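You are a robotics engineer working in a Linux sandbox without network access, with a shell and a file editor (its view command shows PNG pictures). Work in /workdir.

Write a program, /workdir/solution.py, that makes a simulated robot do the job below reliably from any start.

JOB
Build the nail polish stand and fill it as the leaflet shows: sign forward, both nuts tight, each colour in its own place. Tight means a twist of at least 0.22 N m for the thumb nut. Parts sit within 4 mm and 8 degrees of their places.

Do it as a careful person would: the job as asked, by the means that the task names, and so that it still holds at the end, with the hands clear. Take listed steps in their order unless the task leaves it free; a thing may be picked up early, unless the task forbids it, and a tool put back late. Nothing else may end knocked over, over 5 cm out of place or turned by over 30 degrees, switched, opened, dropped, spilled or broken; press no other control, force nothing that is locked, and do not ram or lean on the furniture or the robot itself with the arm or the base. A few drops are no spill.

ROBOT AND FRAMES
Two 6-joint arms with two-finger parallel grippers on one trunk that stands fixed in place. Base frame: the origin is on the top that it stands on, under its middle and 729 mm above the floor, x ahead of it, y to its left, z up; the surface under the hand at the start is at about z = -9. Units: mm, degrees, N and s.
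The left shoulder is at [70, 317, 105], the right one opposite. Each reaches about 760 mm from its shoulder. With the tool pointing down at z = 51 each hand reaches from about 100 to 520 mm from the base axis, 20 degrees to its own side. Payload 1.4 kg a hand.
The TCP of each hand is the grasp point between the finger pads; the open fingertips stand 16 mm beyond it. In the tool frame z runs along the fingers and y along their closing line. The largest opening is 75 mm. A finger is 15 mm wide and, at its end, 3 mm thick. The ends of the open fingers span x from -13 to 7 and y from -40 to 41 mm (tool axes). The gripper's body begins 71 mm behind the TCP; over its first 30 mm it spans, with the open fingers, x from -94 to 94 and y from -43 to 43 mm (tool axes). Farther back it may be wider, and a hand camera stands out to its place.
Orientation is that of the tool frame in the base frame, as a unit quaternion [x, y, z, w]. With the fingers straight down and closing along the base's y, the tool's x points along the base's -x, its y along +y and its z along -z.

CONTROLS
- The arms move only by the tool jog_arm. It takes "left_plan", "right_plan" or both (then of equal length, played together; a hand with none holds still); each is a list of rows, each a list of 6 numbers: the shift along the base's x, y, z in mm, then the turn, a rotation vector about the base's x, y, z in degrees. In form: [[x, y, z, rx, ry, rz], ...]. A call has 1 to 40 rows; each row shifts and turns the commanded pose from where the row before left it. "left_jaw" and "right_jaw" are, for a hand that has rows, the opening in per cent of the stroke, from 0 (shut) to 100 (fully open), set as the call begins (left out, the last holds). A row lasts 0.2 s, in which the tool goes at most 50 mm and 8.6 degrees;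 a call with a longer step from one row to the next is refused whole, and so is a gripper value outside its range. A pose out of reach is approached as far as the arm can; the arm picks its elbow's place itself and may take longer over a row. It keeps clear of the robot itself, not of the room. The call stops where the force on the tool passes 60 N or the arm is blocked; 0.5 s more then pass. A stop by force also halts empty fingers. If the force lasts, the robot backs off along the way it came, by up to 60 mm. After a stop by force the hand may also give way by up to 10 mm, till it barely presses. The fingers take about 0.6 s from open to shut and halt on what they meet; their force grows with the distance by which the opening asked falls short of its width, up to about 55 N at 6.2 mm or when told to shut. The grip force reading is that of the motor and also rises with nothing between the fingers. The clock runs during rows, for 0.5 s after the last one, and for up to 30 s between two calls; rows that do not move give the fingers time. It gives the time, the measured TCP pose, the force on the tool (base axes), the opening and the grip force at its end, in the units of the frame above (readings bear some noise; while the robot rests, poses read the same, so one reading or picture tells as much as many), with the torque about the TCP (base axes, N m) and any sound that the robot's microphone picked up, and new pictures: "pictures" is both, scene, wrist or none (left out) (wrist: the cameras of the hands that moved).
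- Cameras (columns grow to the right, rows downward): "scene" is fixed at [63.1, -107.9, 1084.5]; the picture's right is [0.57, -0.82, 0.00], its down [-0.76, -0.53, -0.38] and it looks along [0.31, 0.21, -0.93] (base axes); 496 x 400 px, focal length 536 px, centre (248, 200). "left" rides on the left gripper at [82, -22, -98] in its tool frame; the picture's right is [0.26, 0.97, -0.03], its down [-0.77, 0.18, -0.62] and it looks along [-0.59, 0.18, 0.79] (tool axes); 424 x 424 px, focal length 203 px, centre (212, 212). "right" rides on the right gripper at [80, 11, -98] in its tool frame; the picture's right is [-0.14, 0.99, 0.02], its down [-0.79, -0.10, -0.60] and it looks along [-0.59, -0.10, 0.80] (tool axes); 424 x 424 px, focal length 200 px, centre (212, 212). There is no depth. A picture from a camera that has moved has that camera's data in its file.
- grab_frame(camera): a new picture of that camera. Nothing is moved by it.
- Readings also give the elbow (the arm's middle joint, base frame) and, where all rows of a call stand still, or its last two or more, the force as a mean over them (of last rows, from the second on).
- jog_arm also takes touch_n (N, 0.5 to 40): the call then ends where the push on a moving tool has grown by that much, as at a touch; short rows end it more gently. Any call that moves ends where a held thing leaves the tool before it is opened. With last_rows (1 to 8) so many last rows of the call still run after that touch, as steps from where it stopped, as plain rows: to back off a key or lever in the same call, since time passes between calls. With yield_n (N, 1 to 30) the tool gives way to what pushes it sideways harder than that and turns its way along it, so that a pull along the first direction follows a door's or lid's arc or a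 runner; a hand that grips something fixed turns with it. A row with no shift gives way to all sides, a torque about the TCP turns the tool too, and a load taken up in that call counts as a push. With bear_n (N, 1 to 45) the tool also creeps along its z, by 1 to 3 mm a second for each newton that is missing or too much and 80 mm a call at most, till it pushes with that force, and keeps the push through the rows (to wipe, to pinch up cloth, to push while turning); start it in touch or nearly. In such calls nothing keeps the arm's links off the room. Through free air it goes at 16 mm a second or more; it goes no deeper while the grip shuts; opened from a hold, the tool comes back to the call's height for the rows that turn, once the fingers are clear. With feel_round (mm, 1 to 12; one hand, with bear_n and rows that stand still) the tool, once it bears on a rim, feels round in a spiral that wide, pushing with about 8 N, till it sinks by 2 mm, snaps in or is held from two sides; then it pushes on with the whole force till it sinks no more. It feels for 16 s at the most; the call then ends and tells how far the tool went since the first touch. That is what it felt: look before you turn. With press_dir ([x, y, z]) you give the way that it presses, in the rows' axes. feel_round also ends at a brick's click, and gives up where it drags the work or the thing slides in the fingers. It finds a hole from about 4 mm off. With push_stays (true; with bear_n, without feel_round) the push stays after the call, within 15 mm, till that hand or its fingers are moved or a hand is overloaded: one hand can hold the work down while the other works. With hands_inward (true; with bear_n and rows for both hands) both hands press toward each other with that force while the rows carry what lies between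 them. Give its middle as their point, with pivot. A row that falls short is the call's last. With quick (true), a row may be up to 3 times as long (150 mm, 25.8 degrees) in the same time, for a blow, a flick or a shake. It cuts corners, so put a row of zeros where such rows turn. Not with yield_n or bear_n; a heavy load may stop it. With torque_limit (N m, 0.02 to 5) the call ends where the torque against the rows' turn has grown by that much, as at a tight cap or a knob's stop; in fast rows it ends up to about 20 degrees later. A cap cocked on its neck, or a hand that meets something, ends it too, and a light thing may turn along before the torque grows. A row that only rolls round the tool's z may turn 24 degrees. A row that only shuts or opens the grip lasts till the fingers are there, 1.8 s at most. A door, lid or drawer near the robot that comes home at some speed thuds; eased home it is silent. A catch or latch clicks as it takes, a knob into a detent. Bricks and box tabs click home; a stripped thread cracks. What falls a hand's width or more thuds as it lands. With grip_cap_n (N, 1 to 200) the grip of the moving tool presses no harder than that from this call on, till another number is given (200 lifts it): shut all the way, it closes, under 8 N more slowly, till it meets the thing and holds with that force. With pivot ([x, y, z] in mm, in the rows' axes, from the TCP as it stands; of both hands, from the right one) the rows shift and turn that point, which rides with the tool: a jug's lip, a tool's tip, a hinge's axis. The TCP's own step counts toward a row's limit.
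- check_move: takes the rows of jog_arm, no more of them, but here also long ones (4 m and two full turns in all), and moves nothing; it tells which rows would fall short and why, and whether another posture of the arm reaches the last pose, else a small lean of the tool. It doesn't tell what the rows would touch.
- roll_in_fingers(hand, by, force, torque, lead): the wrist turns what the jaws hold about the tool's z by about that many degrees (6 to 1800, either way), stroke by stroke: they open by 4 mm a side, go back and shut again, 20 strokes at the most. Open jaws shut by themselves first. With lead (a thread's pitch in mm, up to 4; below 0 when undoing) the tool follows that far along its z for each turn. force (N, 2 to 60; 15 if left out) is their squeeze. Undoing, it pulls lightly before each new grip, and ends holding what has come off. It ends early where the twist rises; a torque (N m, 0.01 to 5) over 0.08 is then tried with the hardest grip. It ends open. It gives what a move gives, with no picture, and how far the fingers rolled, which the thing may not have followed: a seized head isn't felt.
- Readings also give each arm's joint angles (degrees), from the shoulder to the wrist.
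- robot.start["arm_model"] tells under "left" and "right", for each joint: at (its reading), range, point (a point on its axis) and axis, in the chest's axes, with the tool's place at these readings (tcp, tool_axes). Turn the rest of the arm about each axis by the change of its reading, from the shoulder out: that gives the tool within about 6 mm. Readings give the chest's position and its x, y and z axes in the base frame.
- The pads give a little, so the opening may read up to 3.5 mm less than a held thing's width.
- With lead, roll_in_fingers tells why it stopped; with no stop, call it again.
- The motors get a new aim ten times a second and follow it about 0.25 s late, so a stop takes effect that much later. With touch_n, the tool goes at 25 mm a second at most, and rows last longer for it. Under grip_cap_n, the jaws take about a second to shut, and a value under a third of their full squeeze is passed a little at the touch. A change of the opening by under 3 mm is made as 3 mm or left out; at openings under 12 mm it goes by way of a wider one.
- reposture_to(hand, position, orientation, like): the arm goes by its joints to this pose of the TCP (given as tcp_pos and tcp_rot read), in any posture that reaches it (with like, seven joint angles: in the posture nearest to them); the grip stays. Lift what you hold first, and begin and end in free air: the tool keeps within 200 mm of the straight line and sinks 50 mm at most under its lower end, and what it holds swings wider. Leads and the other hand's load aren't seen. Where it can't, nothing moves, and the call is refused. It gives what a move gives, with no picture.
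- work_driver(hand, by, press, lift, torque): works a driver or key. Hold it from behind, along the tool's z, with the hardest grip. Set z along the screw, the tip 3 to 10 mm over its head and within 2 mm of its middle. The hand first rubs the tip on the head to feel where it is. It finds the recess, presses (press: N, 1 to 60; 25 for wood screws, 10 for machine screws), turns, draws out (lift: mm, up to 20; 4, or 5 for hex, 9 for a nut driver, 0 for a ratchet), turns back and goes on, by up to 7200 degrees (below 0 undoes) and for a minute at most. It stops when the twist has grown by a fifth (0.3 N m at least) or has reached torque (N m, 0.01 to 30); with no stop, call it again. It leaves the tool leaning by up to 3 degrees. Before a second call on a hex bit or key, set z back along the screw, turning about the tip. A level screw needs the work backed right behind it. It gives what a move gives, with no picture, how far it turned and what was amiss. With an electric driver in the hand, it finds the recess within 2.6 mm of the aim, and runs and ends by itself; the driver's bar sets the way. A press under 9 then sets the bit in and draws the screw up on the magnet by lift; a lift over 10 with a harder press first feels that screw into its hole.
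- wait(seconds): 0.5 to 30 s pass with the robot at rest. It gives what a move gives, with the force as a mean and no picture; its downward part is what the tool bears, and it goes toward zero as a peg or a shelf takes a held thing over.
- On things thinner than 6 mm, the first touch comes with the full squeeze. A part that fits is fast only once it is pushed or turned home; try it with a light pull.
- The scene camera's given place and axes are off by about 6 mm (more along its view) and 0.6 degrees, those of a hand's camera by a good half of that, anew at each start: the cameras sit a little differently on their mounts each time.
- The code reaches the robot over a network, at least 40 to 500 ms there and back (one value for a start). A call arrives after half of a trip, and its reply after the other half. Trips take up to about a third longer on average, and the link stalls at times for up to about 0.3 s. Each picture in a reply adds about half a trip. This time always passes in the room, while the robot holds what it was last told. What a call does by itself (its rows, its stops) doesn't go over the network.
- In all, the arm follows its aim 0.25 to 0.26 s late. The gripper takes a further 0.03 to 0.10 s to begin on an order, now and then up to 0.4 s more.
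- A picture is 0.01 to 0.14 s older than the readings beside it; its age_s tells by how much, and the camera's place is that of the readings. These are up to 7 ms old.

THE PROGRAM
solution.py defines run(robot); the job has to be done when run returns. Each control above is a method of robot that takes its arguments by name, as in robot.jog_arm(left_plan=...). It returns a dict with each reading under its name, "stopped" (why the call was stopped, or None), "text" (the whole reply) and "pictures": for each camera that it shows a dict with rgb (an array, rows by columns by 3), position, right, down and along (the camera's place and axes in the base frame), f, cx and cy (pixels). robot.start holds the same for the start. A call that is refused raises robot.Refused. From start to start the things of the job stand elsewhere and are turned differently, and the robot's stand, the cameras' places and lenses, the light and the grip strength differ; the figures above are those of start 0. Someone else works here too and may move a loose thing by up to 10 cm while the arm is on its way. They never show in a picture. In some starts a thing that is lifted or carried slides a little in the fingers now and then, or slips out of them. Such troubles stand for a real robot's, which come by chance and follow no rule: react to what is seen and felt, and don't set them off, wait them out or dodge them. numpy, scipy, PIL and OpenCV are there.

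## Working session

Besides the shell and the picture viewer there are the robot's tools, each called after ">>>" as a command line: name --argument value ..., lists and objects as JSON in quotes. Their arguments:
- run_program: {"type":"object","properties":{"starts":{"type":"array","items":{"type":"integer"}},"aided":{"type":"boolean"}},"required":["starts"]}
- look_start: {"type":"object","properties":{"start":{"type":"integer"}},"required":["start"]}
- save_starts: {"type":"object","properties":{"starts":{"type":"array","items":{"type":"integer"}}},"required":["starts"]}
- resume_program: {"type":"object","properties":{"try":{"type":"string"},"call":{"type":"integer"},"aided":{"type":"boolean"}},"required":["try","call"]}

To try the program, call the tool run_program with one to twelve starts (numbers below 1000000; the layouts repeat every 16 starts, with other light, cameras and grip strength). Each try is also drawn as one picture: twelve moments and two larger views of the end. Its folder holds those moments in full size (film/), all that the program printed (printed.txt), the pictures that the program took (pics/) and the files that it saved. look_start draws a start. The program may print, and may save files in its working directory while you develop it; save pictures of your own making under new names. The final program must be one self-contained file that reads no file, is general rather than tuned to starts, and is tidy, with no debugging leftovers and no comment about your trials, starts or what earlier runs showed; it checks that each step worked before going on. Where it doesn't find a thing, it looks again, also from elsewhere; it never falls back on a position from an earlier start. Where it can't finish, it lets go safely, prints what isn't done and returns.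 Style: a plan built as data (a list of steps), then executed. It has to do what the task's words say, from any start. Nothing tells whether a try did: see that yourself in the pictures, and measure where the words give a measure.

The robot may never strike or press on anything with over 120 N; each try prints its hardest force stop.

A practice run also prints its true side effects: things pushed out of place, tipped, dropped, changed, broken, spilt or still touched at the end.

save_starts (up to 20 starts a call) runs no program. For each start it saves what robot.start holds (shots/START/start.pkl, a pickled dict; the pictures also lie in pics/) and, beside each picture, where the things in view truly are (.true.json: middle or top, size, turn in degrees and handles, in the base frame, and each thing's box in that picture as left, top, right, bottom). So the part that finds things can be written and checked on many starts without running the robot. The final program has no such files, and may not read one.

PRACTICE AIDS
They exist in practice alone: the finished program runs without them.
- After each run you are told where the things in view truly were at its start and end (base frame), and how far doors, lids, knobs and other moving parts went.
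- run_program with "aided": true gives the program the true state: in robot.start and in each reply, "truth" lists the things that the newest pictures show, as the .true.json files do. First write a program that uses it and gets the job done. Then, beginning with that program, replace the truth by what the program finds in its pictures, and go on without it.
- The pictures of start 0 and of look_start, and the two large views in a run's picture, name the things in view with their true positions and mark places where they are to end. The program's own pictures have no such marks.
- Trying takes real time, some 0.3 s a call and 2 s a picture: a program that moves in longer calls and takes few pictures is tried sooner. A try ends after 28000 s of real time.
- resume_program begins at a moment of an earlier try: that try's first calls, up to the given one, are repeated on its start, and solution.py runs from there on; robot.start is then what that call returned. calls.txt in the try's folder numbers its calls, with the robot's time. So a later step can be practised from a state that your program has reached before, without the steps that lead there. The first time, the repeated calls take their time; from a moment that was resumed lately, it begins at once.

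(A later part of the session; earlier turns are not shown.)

```bash
cd /workdir; sed -n 520,1062p /tmp/final.py
```

```text
SWELLS = np.array([-0.5, -0.25, 0, 0.25])


def sample(image, pixels):
    """Image values at any array of pixel positions."""
    flat = np.ascontiguousarray(pixels, np.float32).reshape(-1, 2)
    padded = np.resize(flat, (-(-max(len(flat), 1) // 512), 512, 2))
    values = cv2.remap(image, padded, None, cv2.INTER_LINEAR, borderMode=cv2.BORDER_REPLICATE)
    return values.reshape((-1,) + image.shape[2:])[:len(flat)].reshape(np.shape(pixels)[:-1] + image.shape[2:])


def hidden(eye, points, things, shrink=0.25):
    """Whether any of the (shape, pose) pairs stands between the eye and each point."""
    result = np.zeros(len(points), bool)
    ray = points - eye
    square = (ray ** 2).sum(1)
    for shape, T in things:
        toward = apply(T, shape.centre) - eye
        along = np.clip(ray @ toward / square, 0, 1)
        close = ~result & (((along[:, None] * ray - toward) ** 2).sum(1) < (shape.radius - shrink) ** 2)
        if close.any():
            back = inv(T)
            result[close] = shape.hides(apply(back, eye), apply(back, points[close]), shrink)
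    return result


class EdgeMatch:
    """The places in one shot where a shape's visible edges may lie.

    With a colour map only the outline is sought, where that map falls off; without one,
    every edge is sought where the picture changes.
    """

    def __init__(self, shot, shape, T, others, reach, colour_map=None, free=None, border=3):
        self.shot = shot
        eye = apply(inv(T), shot.camera[:3, 3])
        edges = shape.edges_from(eye)
        view = eye - edges[:, :3]
        distance = np.linalg.norm(view, axis=1, keepdims=True)
        facing = np.einsum("nki,ni->nk", edges[:, 6:12].reshape(-1, 2, 3), view / distance)
        breadth = facing * edges[:, 12:14] * shot.f / distance
        is_outline = facing.min(1) <= 0
        keep = np.where(is_outline, breadth.max(1) > 1.5, (breadth.min(1) > 2.2) & (colour_map is None))
        points = apply(T, edges[:, :3])
        pixels = shot.project(points)
        keep &= shot.inside(pixels, border)
        if free is not None:
            keep[keep] = sample(free, pixels[keep]) > 0.9
        keep[keep] = ~hidden(shot.camera[:3, 3], points[keep], [(shape, T)])
        keep[keep] = ~hidden(shot.camera[:3, 3], points[keep], others)
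        edges, points, pixels, is_outline = edges[keep], points[keep], pixels[keep], is_outline[keep]
        along = shot.project(points + edges[:, 3:6] @ T[:3, :3].T * 0.1) - pixels
        stretch = np.linalg.norm(along, axis=1, keepdims=True) + 1e-9
        along = along / stretch
        normal = along[:, ::-1] * (1, -1)
        outward = shot.project(points + (edges[:, 6:9] + edges[:, 9:12]) @ T[:3, :3].T * 0.1) - pixels
        normal *= np.where((normal * outward).sum(1) < 0, -1, 1)[:, None]
        self.points, self.pixels, self.normal = edges[:, :3], pixels, normal
        self.weight = np.minimum(1.0, edges[:, 14] * stretch[:, 0] / 0.3)
        self.fading = is_outline + 1.5 * shape.glossy(self.points) * shot.f / distance[keep, 0]
        self.miss = np.full(len(edges), 99.0)
        if len(edges) and reach:
            self._search(along, reach, colour_map, free)

    def _search(self, along, reach, colour_map, free):
        step = 0.5 if colour_map is None else 1.0
        offsets = np.arange(-reach - 2 * step, reach + 2.1 * step, step)
        track = self.pixels[:, None] + offsets[:, None] * self.normal[:, None]
        spots = track + np.array([-1.0, 0, 1.0])[:, None, None, None] * along[:, None]
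        if colour_map is None:
            profile = sample(self.shot.rgb, spots).astype(np.float32).mean(0)
            strength = np.linalg.norm(profile[:, 2:] - profile[:, :-2], axis=2) / 30
        else:
            profile = sample(colour_map, spots).mean(0)
            strength = (profile[:, :-2] - profile[:, 2:]) * 2
        left, middle, right = strength[:, :-2], strength[:, 1:-1], strength[:, 2:]
        peak = np.where((middle > left) & (middle >= right) & (middle > 0.2), middle, 0)
        if free is not None:
            peak = peak * (sample(free, track[:, 2:-2]) > 0.5)
        place = offsets[2:-2] + step * (right - left) / np.maximum(2 * (2 * middle - left - right), 1e-6)
        best = np.argsort(-peak, axis=1)[:, :3]
        self.strength = np.take_along_axis(peak, best, 1)
        self.found = np.where(self.strength > 0, np.take_along_axis(place, best, 1), 999)

    def equations(self, T, scale):
        """Normal equations in the twist of the shape against the camera; blur may swell or shrink its outline."""
        camera = self.shot.camera
        points = apply(T, self.points)
        pixels = self.shot.project(points)
        misses = ((pixels - self.pixels) * self.normal).sum(1)[:, None] - self.found
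        swollen = misses + SWELLS[:, None, None] * self.fading[:, None]
        merit = np.sqrt(self.strength) / (1 + (swollen / scale / 2) ** 2)
        swell = (merit.max(2) @ self.weight * (1 - 0.05 * SWELLS ** 2)).argmax()
        pick = np.arange(len(points)), merit[swell].argmax(1)
        self.miss = swollen[swell][pick]
        weight = self.weight * np.minimum(self.strength[pick], 1) / (1 + (self.miss / scale) ** 2) ** 2 / scale ** 2
        depth = (points - camera[:3, 3]) @ camera[:3, 2]
        slope = np.c_[self.normal * self.shot.f, -((pixels - self.shot.centre) * self.normal).sum(1)]
        slope = slope @ camera[:3, :3].T / depth[:, None]
        J = np.c_[slope, cross(points, slope), self.fading, self.normal]
        H, g = J.T @ (weight[:, None] * J), J.T @ (weight * misses[pick])
        give = np.linalg.inv(H[6:, 6:] + np.diag(1 / (np.array([0.35, 0.12, 0.12]) * scale) ** 2))
        return H[:6, :6] - H[:6, 6:] @ give @ H[6:, :6], g[:6] - H[:6, 6:] @ give @ g[6:]

    def support(self, within=0.8):
        """How much visible edge lies where it should, and how much there is."""
        return np.array([self.weight @ (np.abs(self.miss) < within), self.weight.sum()])


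# ---------------------------------------------------------------- the estimate of the scene

# Schedules of a fit; each stage has a reach and a tolerance in pixels, and tells whether it goes by colour.
WIDE = ((24, 8.0, True), (14, 4.0, True), (7, 2.0, True), (3, 1.2, False), (2, 0.7, False))
FINE = ((4, 2.0, False),) + WIDE[3:]
ROUGH = ((8, 4.0, False),) + FINE
COARSE = ((18, 9.0, False),) + ROUGH[:3]


class Thing:
    """A shape with its pose: in the base frame, or in the tool frame of the hand that holds it."""

    def __init__(self, name, shape, T):
        self.name, self.shape, self.T = name, shape, T
        self.holder = self.index = self.seat = None
        self.tone = np.array([0, 0, 0.005, 0.01])

    @property
    def middle(self):
        return apply(self.T, self.shape.centre)

    def spread(self, sigma, axes=np.eye(3)):
        """The covariance of shifts along some axes and turns about them; a held thing turns about the TCP."""
        steps = linalg.block_diag(axes, axes)
        if self.holder:
            steps[:3, 3:] = cross(np.radians(axes).T, self.T[:3, 3]).T
        return steps * np.square(sigma) @ steps.T

    def pose_in(self, shot):
        return self.T if self.holder is None else shot.tool[self.holder][0] @ self.T


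class Estimate:
    """An iterated Kalman filter over both arms' calibrations and the poses of all things."""

    def __init__(self, start):
        self.calibration = {side: Calibration(side, start) for side in SIDES}
        self.offset = {"left": 0, "right": 32}
        self.covariance = np.zeros((64, 64))
        self.things, self.fixtures = [], []
        self.doubt_arms(1)

    def doubt_arms(self, share):
        """Allow the calibrations to be off by a share of what they may be at first."""
        self.covariance[:64, :64] += np.diag(np.tile(share * np.r_[Calibration.SIGMA, SLACK_SIGMA], 2) ** 2)

    def doubt(self, thing, sigma, axes=np.eye(3)):
        """Take up a thing, or forget how well it was known."""
        if thing.index is None:
            thing.index = len(self.covariance)
            self.covariance = linalg.block_diag(self.covariance, np.eye(6))
        if thing not in self.things:
            self.things.append(thing)
        own = slice(thing.index, thing.index + 6)
        self.covariance[own] = self.covariance[:, own] = 0
        self.covariance[own, own] = thing.spread(sigma, axes)

    def anchor(self, thing):
        """Take a thing's pose as given, and all else as known against it."""
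        own = slice(thing.index, thing.index + 6)
        self.covariance -= self.covariance[:, own] @ np.linalg.solve(self.covariance[own, own], self.covariance[own])
        self.doubt(thing, (0.01,) * 6)

    def saved(self, shot):
        """A function that brings the estimate and a shot back to how they are now."""
        values = [(owner, dict(vars(owner))) for owner in (*self.things, *self.calibration.values())]
        slacks = [(slack, slack.copy()) for side in SIDES for slack in (shot.slack[side], self.calibration[side].slack)]

        def restore():
            for owner, fields in values:
                vars(owner).update(fields)
            for slack, angles in slacks:
                slack[:] = angles
        return restore

    def arm_moved(self, side, degrees):
        """The error that the calibration leaves changes as an arm moves."""
        kept = SLACK_KEPT * math.exp(-degrees / 40)
        own = slice(self.offset[side] + 26, self.offset[side] + 32)
        self.calibration[side].slack = self.calibration[side].slack * kept
        self.covariance[own] *= kept[:, None]
        self.covariance[:, own] *= kept
        self.covariance[own, own] += np.diag(SLACK_SIGMA ** 2 * (1 - kept ** 2))

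    def match(self, shot, thing, reach, by_colour=False):
        colours = colour_map(shot, thing.shape.colour) if by_colour else None
        return EdgeMatch(shot, thing.shape, thing.pose_in(shot), self.blockers(shot, thing), reach, colours,
                         clear_of_hand(shot))

    def blockers(self, shot, thing=None):
        """The (shape, pose) pairs that may hide a thing in a shot."""
        side = OTHER[shot.side]
        if "arm" not in shot.maps:
            shot.maps["arm"] = arm_solids(self.calibration[side], shot.q[side], shot.width[side])
        others = [(other.shape, other.pose_in(shot)) for other in self.things if other is not thing]
        return others + self.fixtures + shot.maps["arm"]

    def try_fit(self, shots, thing, schedule, sigma):
        """Fit one thing with the cameras held as they are; gives its support."""
        firmness = np.linalg.inv(thing.spread(sigma))
        first, matches = thing.T, []
        for reach, scale, by_colour in schedule:
            matches = [m for m in (self.match(shot, thing, reach, by_colour) for shot in shots) if len(m.points) > 3]
            for _ in range(3):
                H, g = firmness.copy(), firmness @ difference(thing.T, first)
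                for match in matches:
                    J = self._own_twists(thing, match.shot)
                    curve, slope = match.equations(thing.pose_in(match.shot), scale)
                    H, g = H + J.T @ curve @ J, g + J.T @ slope
                thing.T = nudged(thing.T, -np.linalg.solve(H, g))
        return sum((match.support() for match in matches), np.zeros(2))

    @staticmethod
    def _own_twists(thing, shot):
        axes = np.eye(3) if thing.holder is None else shot.tool[thing.holder][0][:3, :3]
        return twists(thing.pose_in(shot)[:3, 3], axes)

    def update(self, shots, things, schedule=FINE, bundle=None, fingers=False):
        """Improve the whole estimate by what the shots show of the things."""
        known = len(self.covariance)
        slacks = {id(self.calibration[side].slack): (self.offset[side] + 26, self.calibration[side].slack)
                  for side in SIDES}
        for shot in shots:
            for slack in shot.slack.values():
                slacks.setdefault(id(slack), (known + 6 * (len(slacks) - 2), slack))
        past = [slack for index, slack in slacks.values() if index >= known]
        firmness = linalg.block_diag(np.linalg.inv(self.covariance), *[np.diag(SLACK_SIGMA ** -2)] * len(past))
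        moved = np.concatenate([np.zeros(known)] + past)

        def of_tool(shot, side):
            J, at, slack_at = np.zeros((6, len(moved))), self.offset[side], slacks[id(shot.slack[side])][0]
            J[:, np.r_[at:at + 20, slack_at:slack_at + 6]] = shot.tool[side][1]
            return J

        def of_camera(shot):
            J, at = of_tool(shot, shot.side), self.offset[shot.side] + 20
            J[:, at:at + 6] = twists(shot.camera[:3, 3], shot.tool[shot.side][0][:3, :3])
            return J

        def of_thing(shot, thing):
            J = np.zeros((6, len(moved))) if thing.holder is None else of_tool(shot, thing.holder)
            if thing.index is not None:
                J[:, thing.index:thing.index + 6] = self._own_twists(thing, shot)
            return J

        for shot in shots:
            shot.refresh()
        for reach, scale, by_colour in schedule:
            pairs = [(thing, self.match(shot, thing, reach, by_colour)) for shot in shots for thing in things]
            if fingers:
                pairs += [(finger, EdgeMatch(shot, finger.shape, finger.pose_in(shot), [], 2))
                          for shot in shots for finger in fingers_in(shot)]
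            pairs = [(thing, match) for thing, match in pairs if len(match.points) > 3]
            for _ in range(3):
                H, g = firmness.copy(), firmness @ moved
                if bundle is not None:
                    J = np.vstack([of_camera(shot) for shot in bundle.shots])
                    curve, slope = bundle.equations(scale)
                    H, g = H + J.T @ curve @ J, g + J.T @ slope
                for thing, match in pairs:
                    J = of_thing(match.shot, thing) - of_camera(match.shot)
                    used = np.flatnonzero(J.any(0))
                    curve, slope = match.equations(thing.pose_in(match.shot), scale)
                    H[np.ix_(used, used)] += J[:, used].T @ curve @ J[:, used]
                    g[used] += J[:, used].T @ slope
                step = -np.linalg.solve(H, g)
                moved += step
                for side, at in self.offset.items():
                    self.calibration[side].step(step[at:at + 26])
                for at, slack in slacks.values():
                    slack += step[at:at + 6]
                for thing in self.things:
                    thing.T = nudged(thing.T, step[thing.index:thing.index + 6])
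                for shot in shots:
                    shot.refresh()
        covariance = np.linalg.inv(H)[:known, :known]
        self.covariance = (covariance + covariance.T) / 2
        return {thing: sum((m.support() for t, m in pairs if t is thing), np.zeros(2)) for thing in things}


# ---------------------------------------------------------------- the hand in its own camera

# Cuts through a finger from its tip up: z, x of its back edge, thickness.
FINGER_CUTS = ((16, -6, 2.8), (-10, -29, 7.2), (-30, -50, 16), (-50, -76, 25), (-62, -97, 30), (-72, -97, 32))
FINGER_FRONT = 7.0


def finger_shape(way):
    """The edges of a finger that its hand's camera sees against the background."""
    shape = Shape(None).solid((-97, -1, -110), (-96, 1, -109))
    shape.line((5.9, way * 3.36, 12.55), (6.1, way * 7.31, -10.45), EX, way * EY / 5 - EX)
    shape.line((6.1, way * 9.32, -15.45), (6.4, way * 22.11, -46.45), EX, way * EY / 5 - EX)
    shape.line((5.9, -way * 0.5, 15.75), (5.9, way * 1.5, 15.75), EX, EZ)
    shape.line((-7.2, -way * 0.17, 13.55), (-27.5, way * 0.57, -8.45), -way * EY, -EX)
    if way > 0:
        shape.line((6.4, -32, -62.95), (6.4, -25, -62.95), EX, EZ)
    return shape


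FINGER_SHAPES = {way: finger_shape(way) for way in (-1, 1)}


def fingers_in(shot):
    fingers = [Thing("finger", shape, pose(way * EY * shot.width[shot.side] / 2))
               for way, shape in FINGER_SHAPES.items()]
    for finger in fingers:
        finger.holder = shot.side
    return fingers


def mount_shift(shots):
    """How far a hand's camera sits from its given place: its fingers stay dark while the background changes."""
    shot, tool = shots[0], shots[0].tool[shots[0].side][0]
    light = cv2.GaussianBlur(np.log(np.mean([shot.rgb.max(2) for shot in shots], 0, np.float32) + 10), (0, 0), 0.7)
    shifts, scores = np.array(list(itertools.product(np.arange(-12, 12.1, 0.75), repeat=3))), 0
    for finger in fingers_in(shot):
        edges = EdgeMatch(shot, finger.shape, finger.pose_in(shot), [], 0)
        for point, normal in zip(apply(finger.pose_in(shot), edges.points), edges.normal):
            pixels = shot.project(point - shifts @ tool[:3, :3].T)
            scores += np.tanh(2 * (sample(light, pixels + 1.5 * normal) - sample(light, pixels - 1.5 * normal)))
    return shifts[scores.argmax()]


def hand_mask(shot):
    mask = np.zeros(shot.rgb.shape[:2], np.uint8)
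    half = shot.width[shot.side] / 2
    pieces = [[(x, y, z) for x in (-97, 8) for y in (-45, 45) for z in (-63, -140)]]
    for way in (-1, 1):
        for cuts in zip(FINGER_CUTS, FINGER_CUTS[1:]):
            pieces.append([(x, way * (half + y), z) for z, back, thick in cuts
                           for x in (back, FINGER_FRONT - 1) for y in (0, thick)])
    for piece in pieces:
        pixels = np.clip(shot.project(apply(shot.tool[shot.side][0], piece)), -2000, 2000)
        cv2.fillConvexPoly(mask, cv2.convexHull(np.round(pixels).astype(np.int32)), 1)
    return mask


def clear_of_hand(shot):
    """1 where the shot shows something else than its own hand."""
    if "clear" not in shot.maps:
        shot.maps["clear"] = 1 - cv2.dilate(hand_mask(shot), np.ones((5, 5), np.uint8))
    return shot.maps["clear"]


# ---------------------------------------------------------------- the room that an arm takes

FINGER_LEVELS = (16, 11, 6, 0, -6, -13, -21, -30, -40, -51, -62)
LINK_SHAPES = {0: Shape(None).post(0, 0, 58, -105, 45).solid((-36, -106, -105), (36, 106, -47)),
               1: Shape(None).post(0, 0, 48, -35, 300),
               2: Shape(None).solid((-40, -42, -38), (60, 42, 95)).solid((60, -38, 25), (278, 38, 95)),
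               3: Shape(None).solid((-33, -33, -107), (82, 33, 0))}
LINK_BALLS = {1: [(0, 0, z, 48) for z in (170, 220, 264)],
              2: [(x, 0, 60, 42) for x in (45, 95, 145, 195, 245)],
              3: [(0, 0, -74, 36), (62, 0, -74, 36), (50, 0, -30, 30)]}


def finger_cut(z):
    """The x of a finger's back edge and its thickness at this z."""
    levels, backs, widths = np.array(FINGER_CUTS[::-1], float).T
    return np.interp(z, levels, backs), np.interp(z, levels, widths)


def camera_middle(mount):
    return apply(mount, (0, 0, -16))


@functools.lru_cache(None)
def gripper_balls(width):
    balls = []
    for z in FINGER_LEVELS:
        back, thick = finger_cut(z)
        for x in np.linspace(back, FINGER_FRONT, 3 + int(-back / 14)):
            balls += [(x, way * (width / 2 + y), z, 0) for way in (-1, 1) for y in (0, thick)]
    balls += [(x, y, z, 10) for x in np.linspace(-88, -1, 6) for y in np.linspace(-36, 36, 6) for z in (-72, -96)]
    balls += [(x, y, -84, 10) for x in (-88, -1) for y in np.linspace(-36, 36, 6)]
    return np.array(balls + [(-44, 0, z, 31) for z in (-105, -122, -140)], float)


def hand_balls(width, mount):
    """Balls (x, y, z, radius) in the tool frame that stand for a hand with its camera."""
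    camera = camera_middle(mount)
    stalk = [(*(t * camera + (1 - t) * np.array([-20, 0, -120])), 12) for t in (0.2, 0.35, 0.5, 0.65, 0.8)]
    return np.vstack([gripper_balls(round(width)), stalk, (*camera, 21)])


def hand_shape(width, mount):
    camera = camera_middle(mount)
    shape = Shape(None).solid((-97, -45, -105), (8, 45, -63)).post(-44, 0, 30, -166, -105)
    shape.solid(camera - 17, camera + 17).solid((-20, min(camera[1], 0) - 8, -130), (camera[0], max(camera[1], 0) + 8, -106))
    for low, high in zip(FINGER_LEVELS, FINGER_LEVELS[1:]):
        back, thick = finger_cut(high)
        for way in (-1, 1):
            shape.solid((back, way * (width / 2 - 0.5), low + 1), (FINGER_FRONT + 1, way * (width / 2 + thick + 1), high))
    return shape


def arm_solids(calibration, q, width):
    """The (shape, pose) pairs of an arm with its hand."""
    frames = calibration.frames(q)
    links = [(shape, frames[link]) for link, shape in LINK_SHAPES.items()]
    return links + [(hand_shape(width, calibration.mount), frames[-1])]


def moved_balls(T, balls):
    balls = np.asarray(balls, float)
    return np.c_[apply(T, balls[:, :3]), balls[:, 3]]


class Obstacles:
    """The solids of several (shape, pose) pairs."""

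    FAR = 40.0

    def __init__(self, placed):
        self.centre = np.vstack([apply(T, shape.solids[:, :3]) for shape, T in placed])
        self.axes = np.array([T[:3, :3] for shape, T in placed for _ in shape.solids])
        solids = np.vstack([shape.solids for shape, _ in placed])
        self.half, self.is_round = solids[:, 3:6], solids[:, 6] > 0
        self.extent = np.einsum("nij,nj->ni", np.abs(self.axes), self.half) + self.FAR

    def gap(self, balls):
        """The least distance between the balls and the solids, FAR at most."""
        low, high = (balls[:, :3] - balls[:, 3:]).min(0), (balls[:, :3] + balls[:, 3:]).max(0)
        near = ((self.centre + self.extent > low) & (self.centre - self.extent < high)).all(1)
        if not near.any():
            return self.FAR
        offset = np.abs(self.axes[near].transpose(0, 2, 1) @ (balls[:, :3].T - self.centre[near, :, None]))
        is_round = self.is_round[near]
        offset[is_round, 0], offset[is_round, 1] = np.hypot(offset[is_round, 0], offset[is_round, 1]), -99
        offset -= self.half[near, :, None]
        distance = np.sqrt((np.maximum(offset, 0) ** 2).sum(1)) + np.minimum(offset.max(1), 0)
        return min(self.FAR, (distance - balls[:, 3]).min())


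UPPER_ARM = Obstacles([(LINK_SHAPES[1], pose())])


# ---------------------------------------------------------------- the kit

# The stand's frame lies on the middle of the base's top, with x to the back and y to the left.
BOARD_TOP, TABLE_TOP = -16.3, -28.3
BATTENS, BATTEN_TOP = (-392.5, -482.5), -6.3
RAIL_Y, RAIL_TOP = 100.0, 15.6
STEPS = ((35.0, 76.0), (-9.0, 51.0), (-53.0, 26.0))
TAB_TOP, STUD_X, POST_TOP, STUD_TOP = 14.0, 67.0, 146.0, 164.0
POCKETS_Y = (67.5, 22.5, -22.5, -67.5)
SHELF_TOP, POCKET_FLOOR, SIGN_BAR = 11.0, 4.0, 6.0
THREAD_START, PITCH = 157.0, 0.8
POCKETS = [(x, y, z + POCKET_FLOOR) for x, z in STEPS for y in POCKETS_Y]
SEATS = {"side": [(0, y, 0) for y in (RAIL_Y, -RAIL_Y)], "shelf": [(x, 0, z) for x, z in STEPS],
         "sign": [(STUD_X, 0, POST_TOP)], "nut": [(STUD_X, y, THREAD_START) for y in (RAIL_Y, -RAIL_Y)], "bottle": POCKETS}
LEAFLET_POSE = pose((248.2, 0, 0), rot(EY * 30))


def base_shape():
    shape = Shape("gold").box((-90.1, -119.8, -13.5), (89.2, 119.8, 0))
    shape.rectangle(-82.2, 0, 4.1, 50, 0, 0)
    for y in (-RAIL_Y, RAIL_Y):
        shape.box((-81.2, y - 9, 0), (81.2, y + 9, RAIL_TOP), face=6)
        shape.rectangle(0, y, 75.45, 3.2, RAIL_TOP, 14, face=6, hole=True)
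    return shape


def side_shape():
    shape = Shape("pink").solid((59, -3, 0), (75, 3, POST_TOP)).post(STUD_X, 0, 2.3, POST_TOP, STUD_TOP)
    shape.flank(STUD_X, 0, (2.2, POST_TOP + 3), (2.2, STUD_TOP - 2))
    corners = [(-75, 1), (75, 1), (75, POST_TOP), (59, POST_TOP)]
    for x, z in STEPS:
        corners += [(corners[-1][0], z), (x - 22, z)]
    shape.prism([(x, -3, z) for x, z in corners], -EY, 6)
    for x, z in STEPS:
        shape.edges = shape.edges[(np.abs(shape.edges[:, :3] - (x, 0, z)) > (9, 9, 1)).any(1)]
        shape.solid((x - 22, -3, 0), (75, 3, z)).solid((x - 8, -3, z), (x + 8, 3, z + 11.8))
        shape.solid((x - 6.6, -1.6, z), (x + 6.6, 1.6, z + TAB_TOP))
        shape.taper(x, (8, 3, z), (8, 3, z + 11.5))
        shape.taper(x, (8, 3, z + 11.5), (6.4, 1.4, z + TAB_TOP))
        shape.rectangle(x, 0, 6.4, 1.4, z + TAB_TOP, 3, face=3)
    return shape


def shelf_shape():
    shape = Shape("white").box((-21, -111, 0), (21, 111, SHELF_TOP))
    for y in POCKETS_Y:
        shape.ring((0, y, SHELF_TOP), 14.56, EZ, 7, hole=True)
    for y in (-RAIL_Y, RAIL_Y):
        shape.rectangle(0, y, 8.6, 3.6, SHELF_TOP, 11, hole=True)
    return shape


def sign_shape():
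    shape = Shape("pink").box((-9, -111, 0), (9, 111, SIGN_BAR)).box((-2.5, -59.8, SIGN_BAR), (2.5, 59.8, 41.8))
    for y in (-RAIL_Y, RAIL_Y):
        shape.ring((0, y, SIGN_BAR), 3.2, EZ, 6, hole=True)
    return shape


def nut_shape():
    shape = Shape("gold").post(0, 0, 12.5, 4, 14).post(0, 0, 7, 0, 4)
    shape.ring((0, 0, 14), 12.5, EZ, 10)
    shape.ring((0, 0, 14), 2.55, EZ, 10, hole=True)
    shape.ring((0, 0, 4), 12.5, -EZ, 10)
    shape.ring((0, 0, 0), 2.55, -EZ, 10, hole=True)
    shape.flank(0, 0, (12.5, 5), (12.5, 13))
    return shape


def bottle_shape():
    shape = Shape(None).post(0, 0, 13.3, 2, 31.5).post(0, 0, 10, 31.5, 35).post(0, 0, 7.2, 35, 50).post(0, 0, 6.5, 50, 69)
    shape.lathe(((12, 0), (13.8, 2.2), (13.8, 30), (13.3, 32.5), (8.8, 37.3)))
    shape.flank(0, 0, (7.7, 40), (6.8, 67))
    shape.ring((0, 0, 38.9), 7.6, -EZ, 30)
    shape.ring((0, 0, 69), 6.4, EZ, 30)
    return shape


def bench_shape():
    shape = Shape(None).solid((-600, -1500, -100), (900, 1200, TABLE_TOP))
    shape.solid((-112, -553, TABLE_TOP), (218, 327, BOARD_TOP))
    for x in (137, 199):
        shape.solid((x - 9, -93, BOARD_TOP), (x + 9, 69, 0))
    for y in BATTENS:
        shape.solid((-45, y - 4, BOARD_TOP), (218, y + 4, BATTEN_TOP))
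    return shape


BASE, SIDE, SHELF, SIGN = base_shape(), side_shape(), shelf_shape(), sign_shape()
NUT, BOTTLE, BENCH = nut_shape(), bottle_shape(), bench_shape()
LEAFLET = Shape(None).solid((0, -117, -30), (60, 303, 277))
MAST = Shape(None).post(0, 0, 35, -20, 1100).post(0, 0, 65, -20, 50)


# ---------------------------------------------------------------- driving the joints

FULLY_OPEN = 75.0
```

```bash
cd /workdir; sed -n 1062,1590p /tmp/final.py
```

```text
FULLY_OPEN = 75.0


class Failed(Exception):
    """A step did not work out."""


class Stopped(Failed):
    """The robot ended a move early."""


class NoWay(Failed):
    """An arm cannot go where it should."""


def tool_at(side, q):
    return chain(side, q)[-1]


def paced(side, waypoints, millimetres=40.0, degrees=6.5):
    """Joint angles, row by row, along straight lines between waypoints, easing in and out."""
    rows = []
    for a, b in zip(waypoints, waypoints[1:]):
        poses = [tool_at(side, a + (b - a) * t) for t in np.linspace(0, 1, 6)]
        steps = np.array([difference(B, A) for A, B in zip(poses, poses[1:])]).reshape(-1, 2, 3)
        need = 5 * (np.linalg.norm(steps, axis=2) / (millimetres, degrees)).max()
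        shares = np.ones(1) if need < 0.3 else np.r_[0.3, np.ones(math.ceil(max(need - 0.6, 0))), 0.3]
        rows += [a + (b - a) * t for t in np.cumsum(shares) / shares.sum()]
    return rows


class Friction:
    """By how much each joint trails its command: a bias, a lag against its way of turning and a sag with reach."""

    def __init__(self):
        self.state = np.c_[np.zeros(6), [0.28, 0.48, 0.5, 0.4, 0.48, 0.46], [0, -0.4, -0.1, 0, 0, 0]]
        self.covariance = np.tile(np.diag([0.15 ** 2, 0.12 ** 2, 0.2 ** 2]), (6, 1, 1))
        self.way = np.zeros(6)

    def _terms(self, q):
        return np.c_[np.ones(6), self.way, np.full(6, (q[1] - 5) / 30)]

    def lead(self, q, turn):
        """How far the command has to lead the joints after they turn by this much more."""
        self.way = np.clip(self.way + turn / 0.15, -1, 1)
        return (self.state * self._terms(q)).sum(1)

    def learn(self, q, lag, turned):
        self.covariance[:, 0, 0] += 0.02 ** 2 + 0.0008 * min(turned.max(), 40)
        self.covariance[:, 1, 1] += 0.01 ** 2
        for joint in np.flatnonzero((turned > 0.3) & (np.abs(self.way) == 1)):
            row = self._terms(q)[joint]
            gain = self.covariance[joint] @ row / (row @ self.covariance[joint] @ row + 0.2 ** 2)
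            self.state[joint] += gain * np.clip(lag[joint] - row @ self.state[joint], -1, 1)
            self.covariance[joint] -= np.outer(gain, row @ self.covariance[joint])


class Drive:
    """The robot's controls in terms of joint angles, with what was last commanded and read."""

    def __init__(self, robot, scene):
        self.robot, self.scene = robot, scene
        self.q = {side: read_joints(robot.start, side) for side in SIDES}
        self.command = dict(self.q)
        self._note(robot.start)

    def _note(self, reply):
        self.reply = reply
        for side in SIDES:
            q = read_joints(reply, side)
            if np.abs(q - self.q[side]).max() > 0.3:
                self.scene.arm_moved(side, np.abs(q - self.q[side]).max())
            self.q[side] = q

    def play(self, paths, opening=None, look=(), **options):
        """Command rows of joint angles for one or both arms; gives the shots of the cameras in look."""
        paths = {side: [self.command[side]] + list(paths.get(side, [])) for side in {*paths, *look}}
        stops = [np.array([path[min(k, len(path) - 1)] for path in paths.values()])
                 for k in range(max(map(len, paths.values())) + bool(look))]

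        def steps(start, end):
            return np.array([difference(tool_at(side, b), tool_at(side, a)) for side, a, b in zip(paths, start, end)])

        aims = stops[:1]
        for start, end in zip(stops, stops[1:]):
            pieces = int((np.linalg.norm(steps(start, end).reshape(-1, 2, 3), axis=2) / (45, 8.05)).max()) + 1
            aims += list(np.linspace(start, end, pieces + 1)[1:])
        for side, width in (opening or {}).items():
            options[side + "_jaw"] = float(np.clip(100 * width / FULLY_OPEN, 0, 100))
        while len(aims) > 1:
            some, aims = aims[:41], aims[40:]
            rows = np.array([steps(start, end) for start, end in zip(some, some[1:])]).round(4)
            plans = {side + "_plan": rows[:, n].tolist() for n, side in enumerate(paths)}
            if np.ptp(some, axis=0).max() > 5 and "fall short" in (verdict := self.robot.check_move(**plans)["text"]):
                raise NoWay(verdict)
            if look and len(aims) < 2:
                options["pictures"] = "wrist"
            self._note(self.robot.jog_arm(**plans, **options))
            halted = [side for side in paths if self.reply["stopped"] or side + " hand out of reach" in self.reply["text"]]
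            self.command.update({side: self.q[side] if side in halted else q for side, q in zip(paths, some[-1])})
            if halted:
                raise Stopped(self.reply["stopped"] or "the %s hand is out of reach" % halted[0])
        return [Shot(self.reply, side, self.scene.calibration) for side in look]


# ---------------------------------------------------------------- one arm among the things

HOME = {"left": np.array([30.0, -28, 6, -14, 0, 0]), "right": np.array([-10.0, -28, 6, -14, 0, 0])}
LEVERS = np.radians([450, 450, 400, 280, 200, 130])  # mm that the hand goes for each degree
TRAVEL_GAP, ARMS_GAP = 16.0, 36.0


class Arm:
    def __init__(self, side, drive, scene):
        self.side, self.drive, self.scene = side, drive, scene
        self.calibration = scene.calibration[side]
        self.friction = Friction()
        self.random = np.random.default_rng(len(side))
        self.held = self.other = self.grasp = self.way_out = self.taken = None
        self.balked = []

    @property
    def q(self):
        return self.drive.q[self.side]

    @property
    def width(self):
        return self.drive.reply[self.side + "_width"]

    @property
    def tool(self):
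        return self.calibration.tool(self.q)[0]

    def carrying(self, T, height=0.0):
        """The tool pose that brings the held thing so far above a pose."""
        return shifted(T, EZ * height) @ inv(self.held.T)

    def solids(self, q=None):
        solids = arm_solids(self.calibration, self.q if q is None else q, self.width)
        return solids + ([(self.held.shape, solids[-1][1] @ self.held.T)] if self.held else [])

    def room(self, without=(), more=()):
        """What the arm must keep clear of, apart from the other arm."""
        things = [(thing.shape, thing.T) for thing in self.scene.things if not thing.holder and thing not in without]
        feet = [(LINK_SHAPES[0], calibration.foot) for calibration in self.scene.calibration.values()]
        return Obstacles(things + self.scene.fixtures + feet + list(more))

    def balls(self, width=None):
        balls = hand_balls(self.width if width is None else width, self.calibration.mount)
        return np.vstack([balls, moved_balls(self.held.T, self.held.shape.balls())]) if self.held else balls

    def gap(self, q, room, balls):
        frames = self.calibration.frames(q)
        links = np.vstack([moved_balls(frames[link], some) for link, some in LINK_BALLS.items()])
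        hand = moved_balls(frames[-1], balls)
        return min(room.gap(hand), room.gap(links), UPPER_ARM.gap(moved_balls(inv(frames[1]), hand)) + 10)

    def route(self, goal, width=None):
        """Waypoints from here to the goal that keep clear of everything; a load rather goes up first, then across."""
        room, balls = self.room(more=self.other.solids()), self.balls(width)
        ends = np.array([self.q, goal])
        end_gaps = np.array([self.gap(q, room, balls) for q in ends])

        def spare(q):
            away = np.linalg.norm((q - ends) * LEVERS, axis=1)
            wanted = min(care * TRAVEL_GAP, (end_gaps - 1.5 + 0.06 * care ** 2 * away).min())
            return self.gap(q, room, balls) - wanted

        @functools.lru_cache(None)
        def is_free(i, j):
            length, gone = np.abs(nodes[j] - nodes[i]) @ LEVERS, 3.0
            while gone < length:
                left = spare(nodes[i] + (nodes[j] - nodes[i]) * gone / length)
                if left < 0:
                    return False
                gone += 8 + left
            return True

        def above(share, height):
            """Joint angles for a place so far along the straight way, and so high above it."""
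            start, here, end = (self.calibration.tool(ends[0] + (goal - ends[0]) * t)[0] for t in (0, share, 1))
            return self.calibration.roughly_for(pose((start + (end - start) * share)[:3, 3] + EZ * height, here[:3, :3]))[0]

        def scattered(count):
            """Joint angles above the straight way, then such as lie around those found so far."""
            if count and len(nodes) == 2:
                shares = (0, 1, 0.3, 0.6) if self.held else (0, 1)
                yield from itertools.starmap(above, itertools.product(shares, (15, 32, 52, 75, 100, 135)))
            for _ in range(count - 1):
                a, b = (nodes[k] for k in self.random.integers(min(len(nodes), 30), size=2))
                spread = self.random.normal((0, -12, -8, 0, 0, 0), (8, 8, 8, 10, 12, 15)) * self.random.uniform(0.2, 1.4)
                yield a + (b - a) * max(0, self.random.uniform(-0.5, 0.5)) + spread

        nodes = list(ends)
        for count, care in ((0, 1), *[(1, 1)] * bool(self.held), (40, 1), (80, 0.85), (160, 0.65)):
            if care < 1:
                is_free.cache_clear()
            for q in scattered(count):
                q = np.clip(q, JOINT_LOW + 2, JOINT_HIGH - 2)
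                if q[2] > -55 and spare(q) > 0:
                    nodes.append(q)
            lengths = spatial.distance.squareform(spatial.distance.pdist(np.array(nodes) * LEVERS)) + 60
            if self.held:
                places = np.array([tool_at(self.side, q)[:2, 3] for q in nodes])
                lengths[0, np.linalg.norm(places - places[0], axis=1) < 15] *= 0.4
            for _ in range(3 * len(nodes)):
                before = sparse.csgraph.dijkstra(lengths, indices=0, return_predecessors=True)[1]
                if before[1] < 0:
                    break
                way = [1]
                while way[0]:
                    way.insert(0, before[way[0]])
                blocked = next((pair for pair in zip(way, way[1:]) if not is_free(*sorted(pair))), None)
                if blocked is None:
                    return [nodes[i] for i in way]
                lengths[blocked] = lengths[blocked[::-1]] = 0
        raise NoWay("the %s arm has no free way" % self.side)

    def follow(self, path, opening=None, look=(), touching=False, **options):
        """Go along joint readings."""
        passed = [self.q] + path
        commands = [q + self.friction.lead(q, q - before) for before, q in zip(passed, path)]
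        shots = self.drive.play({self.side: commands}, None if opening is None else {self.side: opening}, look, **options)
        if not touching:
            self.friction.learn(self.q, commands[-1] - self.q, np.ptp(passed, axis=0))
        return shots

    def go(self, goal, opening=None, look=()):
        """Go through free air to joint readings while the other arm stays where it is."""
        waypoints = self.route(goal, max(self.width, opening or 0))
        return self.follow(paced(self.side, waypoints, 28 if self.held else 36), opening, look)

    def travel(self, goal, opening=None, look=()):
        """Go through free air to joint readings or to a tool pose; the other arm makes way if it has to."""
        goal = self.calibration.readings_for(goal) if np.ndim(goal) == 2 else goal
        if self.gap(goal, Obstacles(self.other.solids()), self.balls(max(self.width, opening or 0))) < ARMS_GAP - 4:
            self.other.go_home()
        for make_way in (self.other.go_home, self.go_home):
            with contextlib.suppress(NoWay):
                return self.go(goal, opening, look)
            make_way()
        return self.go(goal, opening, look)

    def return_to(self, T):
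        """Come back to a tool pose after making way."""
        if np.linalg.norm(difference(self.tool, T)) > 25:
            self.travel(T)

    def go_home(self):
        if np.abs(self.q - HOME[self.side]).max() > 3:
            try:
                self.go(HOME[self.side])
            except NoWay:
                self.other.go(HOME[self.other.side])
                self.go(HOME[self.side])

    def line(self, start, end, step):
        """Joint readings along the straight way between two tool poses."""
        change = difference(end, start)
        count = math.ceil(max(np.linalg.norm(change[:3]) / step, np.linalg.norm(change[3:]) / 4, 0.1))
        return [self.calibration.readings_for(nudged(start, change * k / count)) for k in range(1, count + 1)]

    def move(self, T, step=12.0, **options):
        return self.follow(self.line(self.tool, T, step), **options)

    def lift(self, height, step):
        """Go straight up, and once more if friction keeps the hand back."""
        goal = shifted(self.tool, EZ * height)
        self.move(goal, step)
        short = goal[2, 3] - self.tool[2, 3]
        if short > 4:
            self.move(shifted(goal, EZ * min(short, 10)), step)

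    def dip(self, start, end, **options):
        """Go back to one pose and from there to another, so that every joint's friction is known."""
        top, rest = self.calibration.readings_for(start), self.line(start, end, 2.5)
        return self.follow([top, top + 0.4 * np.sign(top - rest[-1]), top] + rest, **options)

    def settle(self, T, away, within=1.3):
        """Come to a tool pose from a little way off, till the TCP is within so many mm of it."""
        for attempt in range(6):
            if np.linalg.norm(difference(self.tool, T)[:3] * (1, 1, 0.6)) < within + 0.2 * attempt:
                break
            self.dip(shifted(T, 4 * unit(away)), T)
        if np.linalg.norm(difference(self.tool, T)[:3]) > within + 3.5:
            raise Failed("the %s hand does not get there" % self.side)

    @contextlib.contextmanager
    def trying(self, T):
        """Note a tool pose as one that has not worked, if what is done at it fails."""
        self.balked.append(T)
        yield
        self.balked.pop()

    def misgiving(self, T):
        """The extra cost of a tool pose like those that have not worked."""
        return sum(3 * math.exp(-np.sum((difference(T, other) / near) ** 2)) for other in self.balked for near in (3, 28))

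    def grip(self, opening, look=(), **options):
        """Move the fingers while the arm keeps its command."""
        return self.drive.play({self.side: [self.drive.command[self.side]]}, {self.side: opening}, look, **options)

    def look(self):
        return self.drive.play({}, look=[self.side])

    def viewpoint(self, points, others=(), unlike=(), elevation=40.0, reach=(120, 420), facing=(0, 0, 0)):
        """Joint readings from which the camera sees the points well, from another side than the eyes in unlike."""
        points = np.asarray(points, float)
        middle, balls = points.mean(0), self.balls()
        rooms = [(self.room(), 24)] + [(Obstacles(others), ARMS_GAP) for _ in others[:1]]
        blockers = [(thing.shape, thing.T) for thing in self.scene.things if not thing.holder] + list(others)
        mount, tools, choices = self.calibration.mount, [self.tool], []
        heading = math.degrees(math.atan2(*(middle - ARM_FOOT[self.side])[1::-1]))
        for yaw, lean, roll, far, x, y in self.random.uniform((-130, -25, -45, reach[0], -0.5, -0.75),
                                                              (130, 75, 45, reach[1], 0.5, -0.1), (2000, 6)):
            R = hand_turn(heading + yaw, lean, roll)
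            tools.append(pose(middle - R @ apply(mount, far * unit((x, y, 1))), R))
        for T in tools:
            q, margin = (self.q, 99) if T is tools[0] else self.calibration.roughly_for(T)
            if margin > 3 and q[2] > -42:
                camera = T @ mount
                local, toward = apply(inv(camera), points), unit(camera[:3, 3] - middle)
                framed = (np.abs(local[:, :2] / np.maximum(local[:, 2:], 1) - (0, -0.42)) < (0.8, 0.45)).all(1)
                cost = (max(np.linalg.norm(local.mean(0)), reach[0]) / 100 + abs(math.degrees(math.asin(toward[2])) - elevation) / 25
                        + 6 * (1 - framed.mean()) + sum(2.5 * (toward @ unit(eye - middle)) ** 4 for eye in unlike)
                        - 4 * toward @ facing + np.abs(q - self.q).max() / 200 + 0.6 * (q is not self.q)
                        + max(-40 - q[1], 0) / 10)
                choices.append((cost, q, camera[:3, 3]))
        best = (np.inf, None)
        for cost, q, eye in sorted(choices, key=lambda choice: choice[0]):
            if cost < best[0] and all(self.gap(q, room, balls) > gap for room, gap in rooms):
                best = min(best, (cost + 4 * hidden(eye, points, blockers, 1).mean(), q), key=lambda choice: choice[0])
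        return best[1]


# ---------------------------------------------------------------- finding things in pictures

def features_of(shot):
    sift = cv2.SIFT_create(700, contrastThreshold=0.015, enable_precise_upscale=True)
    mask = cv2.erode(clear_of_hand(shot), np.ones((13, 13), np.uint8))
    spots, looks = sift.detectAndCompute(cv2.cvtColor(shot.rgb, cv2.COLOR_RGB2GRAY), mask)
    if looks is None:
        return np.zeros((0, 2)), np.zeros((0, 128), np.float32)
    return np.array([spot.pt for spot in spots]), np.sqrt(looks / looks.sum(1, keepdims=True))


def tones(shot, rgb):
    """Redness, blueness and lightness (logarithms) against the grey of the shot's own hand."""
    if "grey" not in shot.maps:
        hand = cv2.erode(hand_mask(shot), np.ones((11, 11), np.uint8)) > 0
        shot.maps["grey"] = np.log(np.median(shot.rgb[hand], axis=0) + 6).astype(np.float32)
    logs = np.log(np.asarray(rgb, np.float32) + 6) - shot.maps["grey"]
    return np.stack([logs[..., 0] - logs[..., 1], logs[..., 2] - logs[..., 1], logs.max(-1)], -1)


def colour_map(shot, colour):
    """How much each pixel looks like one of the kit's materials, from 0 to 1."""
    if colour not in shot.maps:
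        red, blue, _ = np.moveaxis(tones(shot, cv2.GaussianBlur(shot.rgb, (0, 0), 0.7)), -1, 0)
        margins = {"pink": (10 * (red - 0.15), 12 * (blue + 0.03)),
                   "gold": (-10 * (blue + 0.29), 10 * (0.3 - red), 10 * (red + 0.05)),
                   "white": (16 * (blue + 0.06), 12 * (0.12 - np.abs(red)), 10 * (0.18 - blue))}[colour]
        shot.maps[colour] = np.uint8(255 * np.clip(np.min(margins, 0) + 0.5, 0, 1))
    return shot.maps[colour] / np.float32(255)


def colour_share(shots, colour, points):
    """In what share of the shots that see it each point has the colour."""
    total, count = 0, 0.7
    for shot in shots:
        pixels = shot.project(points)
        seen = shot.inside(pixels) * sample(clear_of_hand(shot), pixels)
        total, count = total + seen * sample(colour_map(shot, colour), pixels), count + seen
    return total / count


def grid(low, high, step):
    xs, ys = np.arange(low[0], high[0] + step / 2, step), np.arange(low[1], high[1] + step / 2, step)
    return np.stack(np.meshgrid(xs, ys, 0, indexing="ij"), -1)[:, :, 0]


def peaks(scores, size, count):
    """Indices of the highest local maxima, best first."""
    spots = np.argwhere(scores == ndimage.maximum_filter(scores, size, mode=("wrap", "nearest", "nearest")))
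    return spots[np.argsort(-scores[tuple(spots.T)])[:count]]


def by_colour(shots, shape, rest, levels, ground, area, yaws, count, step=3.0):
    """Likely (score, pose) pairs of a shape in a rest pose on a ground frame, from its cuts at some levels."""
    cells = grid(*area, step)
    shares = [colour_share(shots, shape.colour, apply(ground, cells + EZ * z)).astype(np.float32) for z in levels]
    reach = step * math.ceil((np.linalg.norm(apply(rest, shape.edges[:, :3])[:, :2], axis=1).max() + 15) / step)
    patch = grid((-reach, -reach), (reach, reach), step)
    scores = np.zeros((len(yaws),) + cells.shape[:2], np.float32)
    for z, share in zip(levels, shares):
        cut = shape.distance(apply(inv(rest), patch + EZ * z).reshape(-1, 3)).reshape(patch.shape[:2]) < 1
        away = ndimage.distance_transform_edt(~cut) * step
        rim = (away > 5) & (away < 14)
        kernel = np.float32(cut / cut.sum() - 0.7 * rim / rim.sum()) / len(levels)
        for k, yaw in enumerate(yaws):
            turn = cv2.getRotationMatrix2D((reach / step, reach / step), float(yaw), 1)
            scores[k] += cv2.filter2D(share, -1, cv2.warpAffine(kernel, turn, kernel.shape), borderType=cv2.BORDER_CONSTANT)
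    return [(scores[k, i, j], ground @ pose(cells[i, j], rot(EZ * yaws[k])) @ rest) for k, i, j in peaks(scores, 5, count)]


def slopes(shot):
    """Each pixel's edge direction (doubled angle), scaled by how clear the edge is."""
    logs = np.log(cv2.GaussianBlur(shot.rgb.astype(np.float32), (0, 0), 0.7) + 15)
    x, y = cv2.Sobel(logs, -1, 1, 0) / 8, cv2.Sobel(logs, -1, 0, 1) / 8
    tensor = np.dstack([(x * x - y * y).sum(2), 2 * (x * y).sum(2), (x * x + y * y).sum(2)])
    tensor = cv2.GaussianBlur(tensor, (0, 0), 0.6)
    return tensor[..., :2] / (tensor[..., 2:] + 0.05 ** 2)


def by_edges(shots, shape, rests, ground, cells, others, count, block=24):
    """Likely (score, pose) pairs of a small shape in any of its rest poses on the cells of a ground frame."""
    total, weight = np.zeros((2, len(rests)) + cells.shape[:2], np.float32)
    for shot in shots:
        field = np.dstack([slopes(shot), np.ones(shot.rgb.shape[:2], np.float32)]) * clear_of_hand(shot)[..., None]
        field[[0, -1]] = field[:, [0, -1]] = 0
        for i, j in np.ndindex(*-(-np.array(cells.shape[:2]) // block)):
            part = np.s_[i * block:(i + 1) * block, j * block:(j + 1) * block]
            spots = apply(ground, cells[part] + EZ * apply(rests[0], shape.centre)[2])
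            shown = sample(field, shot.project(spots))[..., 2] > 0
            if not shown.any() or np.linalg.norm(spots[0, 0] - shot.camera[:3, 3]) > 2.7 * shot.f:
                continue
            shown[shown] = ~hidden(shot.camera[:3, 3], spots[shown], others)
            for k, rest in enumerate(rests):
                T = ground @ pose(cells[part].mean((0, 1))) @ rest
                edges = EdgeMatch(shot, shape, T, [], 0, border=-999)
                some = np.s_[::max(1, len(edges.points) // 20)]
                (x, y), points = edges.normal[some].T, apply(T, edges.points[some])
                seen = sample(field, shot.project((spots[shown] - spots.mean((0, 1)))[:, None] + points))
                agree = np.maximum(seen[..., 0] * (x * x - y * y) + seen[..., 1] * 2 * x * y, 0)
                total[k][part][shown] += agree ** 2 @ edges.weight[some]
                weight[k][part][shown] += seen[..., 2] @ edges.weight[some]
    scores = total / (weight + 20)
    return [(scores[k, i, j], ground @ pose(cells[i, j]) @ rests[k]) for k, i, j in peaks(scores, (3, 7, 7), count)]


def lettering(shots, T):
    """The evidence that the sign's front face bears its light lettering: below zero if it is plain, zero if unseen."""
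    ratios = []
    spots = apply(T, [[(-2.5, y, z) for y in range(-48, 49, 2)] for z in (11, 13, 35, 37, 20, 23, 26, 28)])
    for shot in shots:
        toward, pixels = shot.camera[:3, 3] - T[:3, 3], shot.project(spots)
        scale = -toward @ T[:3, 0] / (toward @ toward) * shot.f
        if scale > 0.25 and shot.inside(pixels).all() and sample(clear_of_hand(shot), pixels).all():
            green = np.log(sample(shot.rgb, pixels)[..., 1] + 5.0).mean(1)
            ratios.append((scale, green[4:].mean() - max(green[:2].mean(), green[2:4].mean()) - 0.08))
    return np.median([ratio for _, ratio in sorted(ratios)[-3:]]) if ratios else 0.0


def right_way_round(shots, T):
    """The evidence that a nut's boss is on the side where this pose has it, from where its dark hole shows."""
    evidence = 0.0
    for shot in shots:
        facing = unit(apply(inv(T), shot.camera[:3, 3]))[2]
        pixels = shot.project(apply(T, [grid((-1, -1), (1, 1), 1) + EZ * (14 * (facing > 0) + z) for z in (0, 4)]))
        if 0.3 < abs(facing) < 0.87 and shot.inside(pixels).all() and sample(clear_of_hand(shot), pixels).all():
            evidence += np.diff(np.log(sample(shot.rgb, pixels).mean((1, 2, 3)) + 5))[0]
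    return evidence


# ---------------------------------------------------------------- the colours

# Redness, blueness and lightness of each polish: in its bottle against the hand, and in print against the paper.
POLISH = {"red": ((0.86, -0.06, 0.67), (0.65, 0.04, -0.44)),
          "orange": ((0.53, -0.71, 0.81), (0.52, -0.30, -0.20)),
          "yellow": ((0.12, -1.04, 0.84), (0.12, -0.64, -0.19)),
          "green": ((-0.47, -0.67, 0.52), (-0.45, -0.39, -0.56)),
          "teal": ((-0.78, -0.05, 0.65), (-0.67, 0.00, -0.44)),
          "blue": ((-0.12, 0.62, 0.64), (-0.11, 0.55, -0.49)),
          "purple": ((0.37, 0.52, 0.45), (0.27, 0.47, -0.56)),
          "pink": ((0.37, 0.15, 0.85), (0.42, 0.22, -0.11)),
          "brown": ((0.26, -0.29, 0.32), (0.17, -0.03, -0.86)),
          "black": ((0.06, -0.16, -0.11), (-0.02, 0.02, -1.13)),
          "grey": ((0.00, -0.02, 0.37), (-0.03, 0.03, -0.65)),
          "white": ((0.01, -0.03, 0.84), (0.00, 0.00, -0.11))}
IN_BOTTLE, IN_PRINT = np.array(list(POLISH.values())).transpose(1, 0, 2)
TONE_WEIGHTS = np.array([1, 1, 0.5])

# The leaflet's view from above: its bottles, row by row from the back and from the left, and its two nuts.
PRINTED_RINGS = np.array([(0, 18 - 17 * column, 32 - 16.5 * row) for row in range(3) for column in range(4)])
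PRINTED_NUTS = np.array([(0, 30.5, 44.5), (0, -45.5, 44.5)])


def name_colours(seen, palette):
    """Give each tone a colour of its own; also tells the misfit, and by how much the next best naming is worse."""
    costs = spatial.distance.cdist(seen * TONE_WEIGHTS, palette * TONE_WEIGHTS, "sqeuclidean")
    chosen = optimize.linear_sum_assignment(costs)
    others = []
    for pair in zip(*chosen):
        barred = costs.copy()
        barred[pair] = 99
        others.append(barred[optimize.linear_sum_assignment(barred)].sum())
    return [list(POLISH)[k] for k in chosen[1]], costs[chosen].sum(), min(others) - costs[chosen].sum()


def body_tone(shot, T, blockers):
    """The tones of a bottle's polish and a one, all times how well the shot shows it."""
    eye = shot.camera[:3, 3]
    toward = unit(apply(inv(T), eye) * (1, 1, 0))
    points = apply(T, [rot(EZ * angle) @ toward * 14 + EZ * z for angle in range(-40, 41, 20) for z in range(17, 30, 4)])
    pixels = shot.project(points)
    shown = shot.inside(pixels) & (sample(clear_of_hand(shot), pixels) > 0) & ~hidden(eye, points, blockers, -2)
    if shown.sum() < 6:
        return np.zeros(4)
    scale = T[:3, :3] @ toward @ unit(eye - points[0]) * min(shot.f / np.linalg.norm(eye - points[0]), 1.2)
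    return np.r_[tones(shot, np.median(sample(shot.rgb, pixels[shown]), 0)), 1] * shown.sum() * scale ** 2


def printed_tones(shot, leaflet, step=0.5, stray=50):
    """The tones of the leaflet's twelve rings against the paper and the leaflet's pose, or None if they are not seen."""
    cells = grid((-55 - stray, -10 - stray), (40 + stray, 55 + stray), step)[..., [2, 0, 1]]
    pixels = shot.project(apply(leaflet, cells))
    unseen = ~shot.inside(pixels, 10) | (sample(cv2.erode(clear_of_hand(shot), np.ones((19, 19), np.uint8)), pixels) == 0)
    sheet = np.log(sample(cv2.GaussianBlur(shot.rgb, (0, 0), 0.7), pixels) + np.float32(6))
    radii = np.linalg.norm(grid((-9, -9), (9, 9), step), axis=2)
    cap, ring, paper = (cv2.filter2D(sheet, -1, np.float32(zone / zone.sum()))
                        for zone in (radii < 1.6, (radii > 2.9) & (radii < 4.8), (radii > 7) & (radii < 9)))
    rings, nuts = (np.round((points - cells[0, 0])[:, 1:] / step).astype(int) for points in (PRINTED_RINGS, PRINTED_NUTS))
    reach = round(stray / step)

    def around(likeness, spots):
        return np.sort([(likeness - 9 * unseen)[i - reach:i + reach, j - reach:j + reach] for i, j in spots], 0)

    scores = np.minimum(around(((cap + paper) / 2 - ring).mean(2), rings)[:7].mean(0), 2 * around((ring - paper) @ (0, 1, -1), nuts)[0])
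    if scores.max() < 0.06:
```

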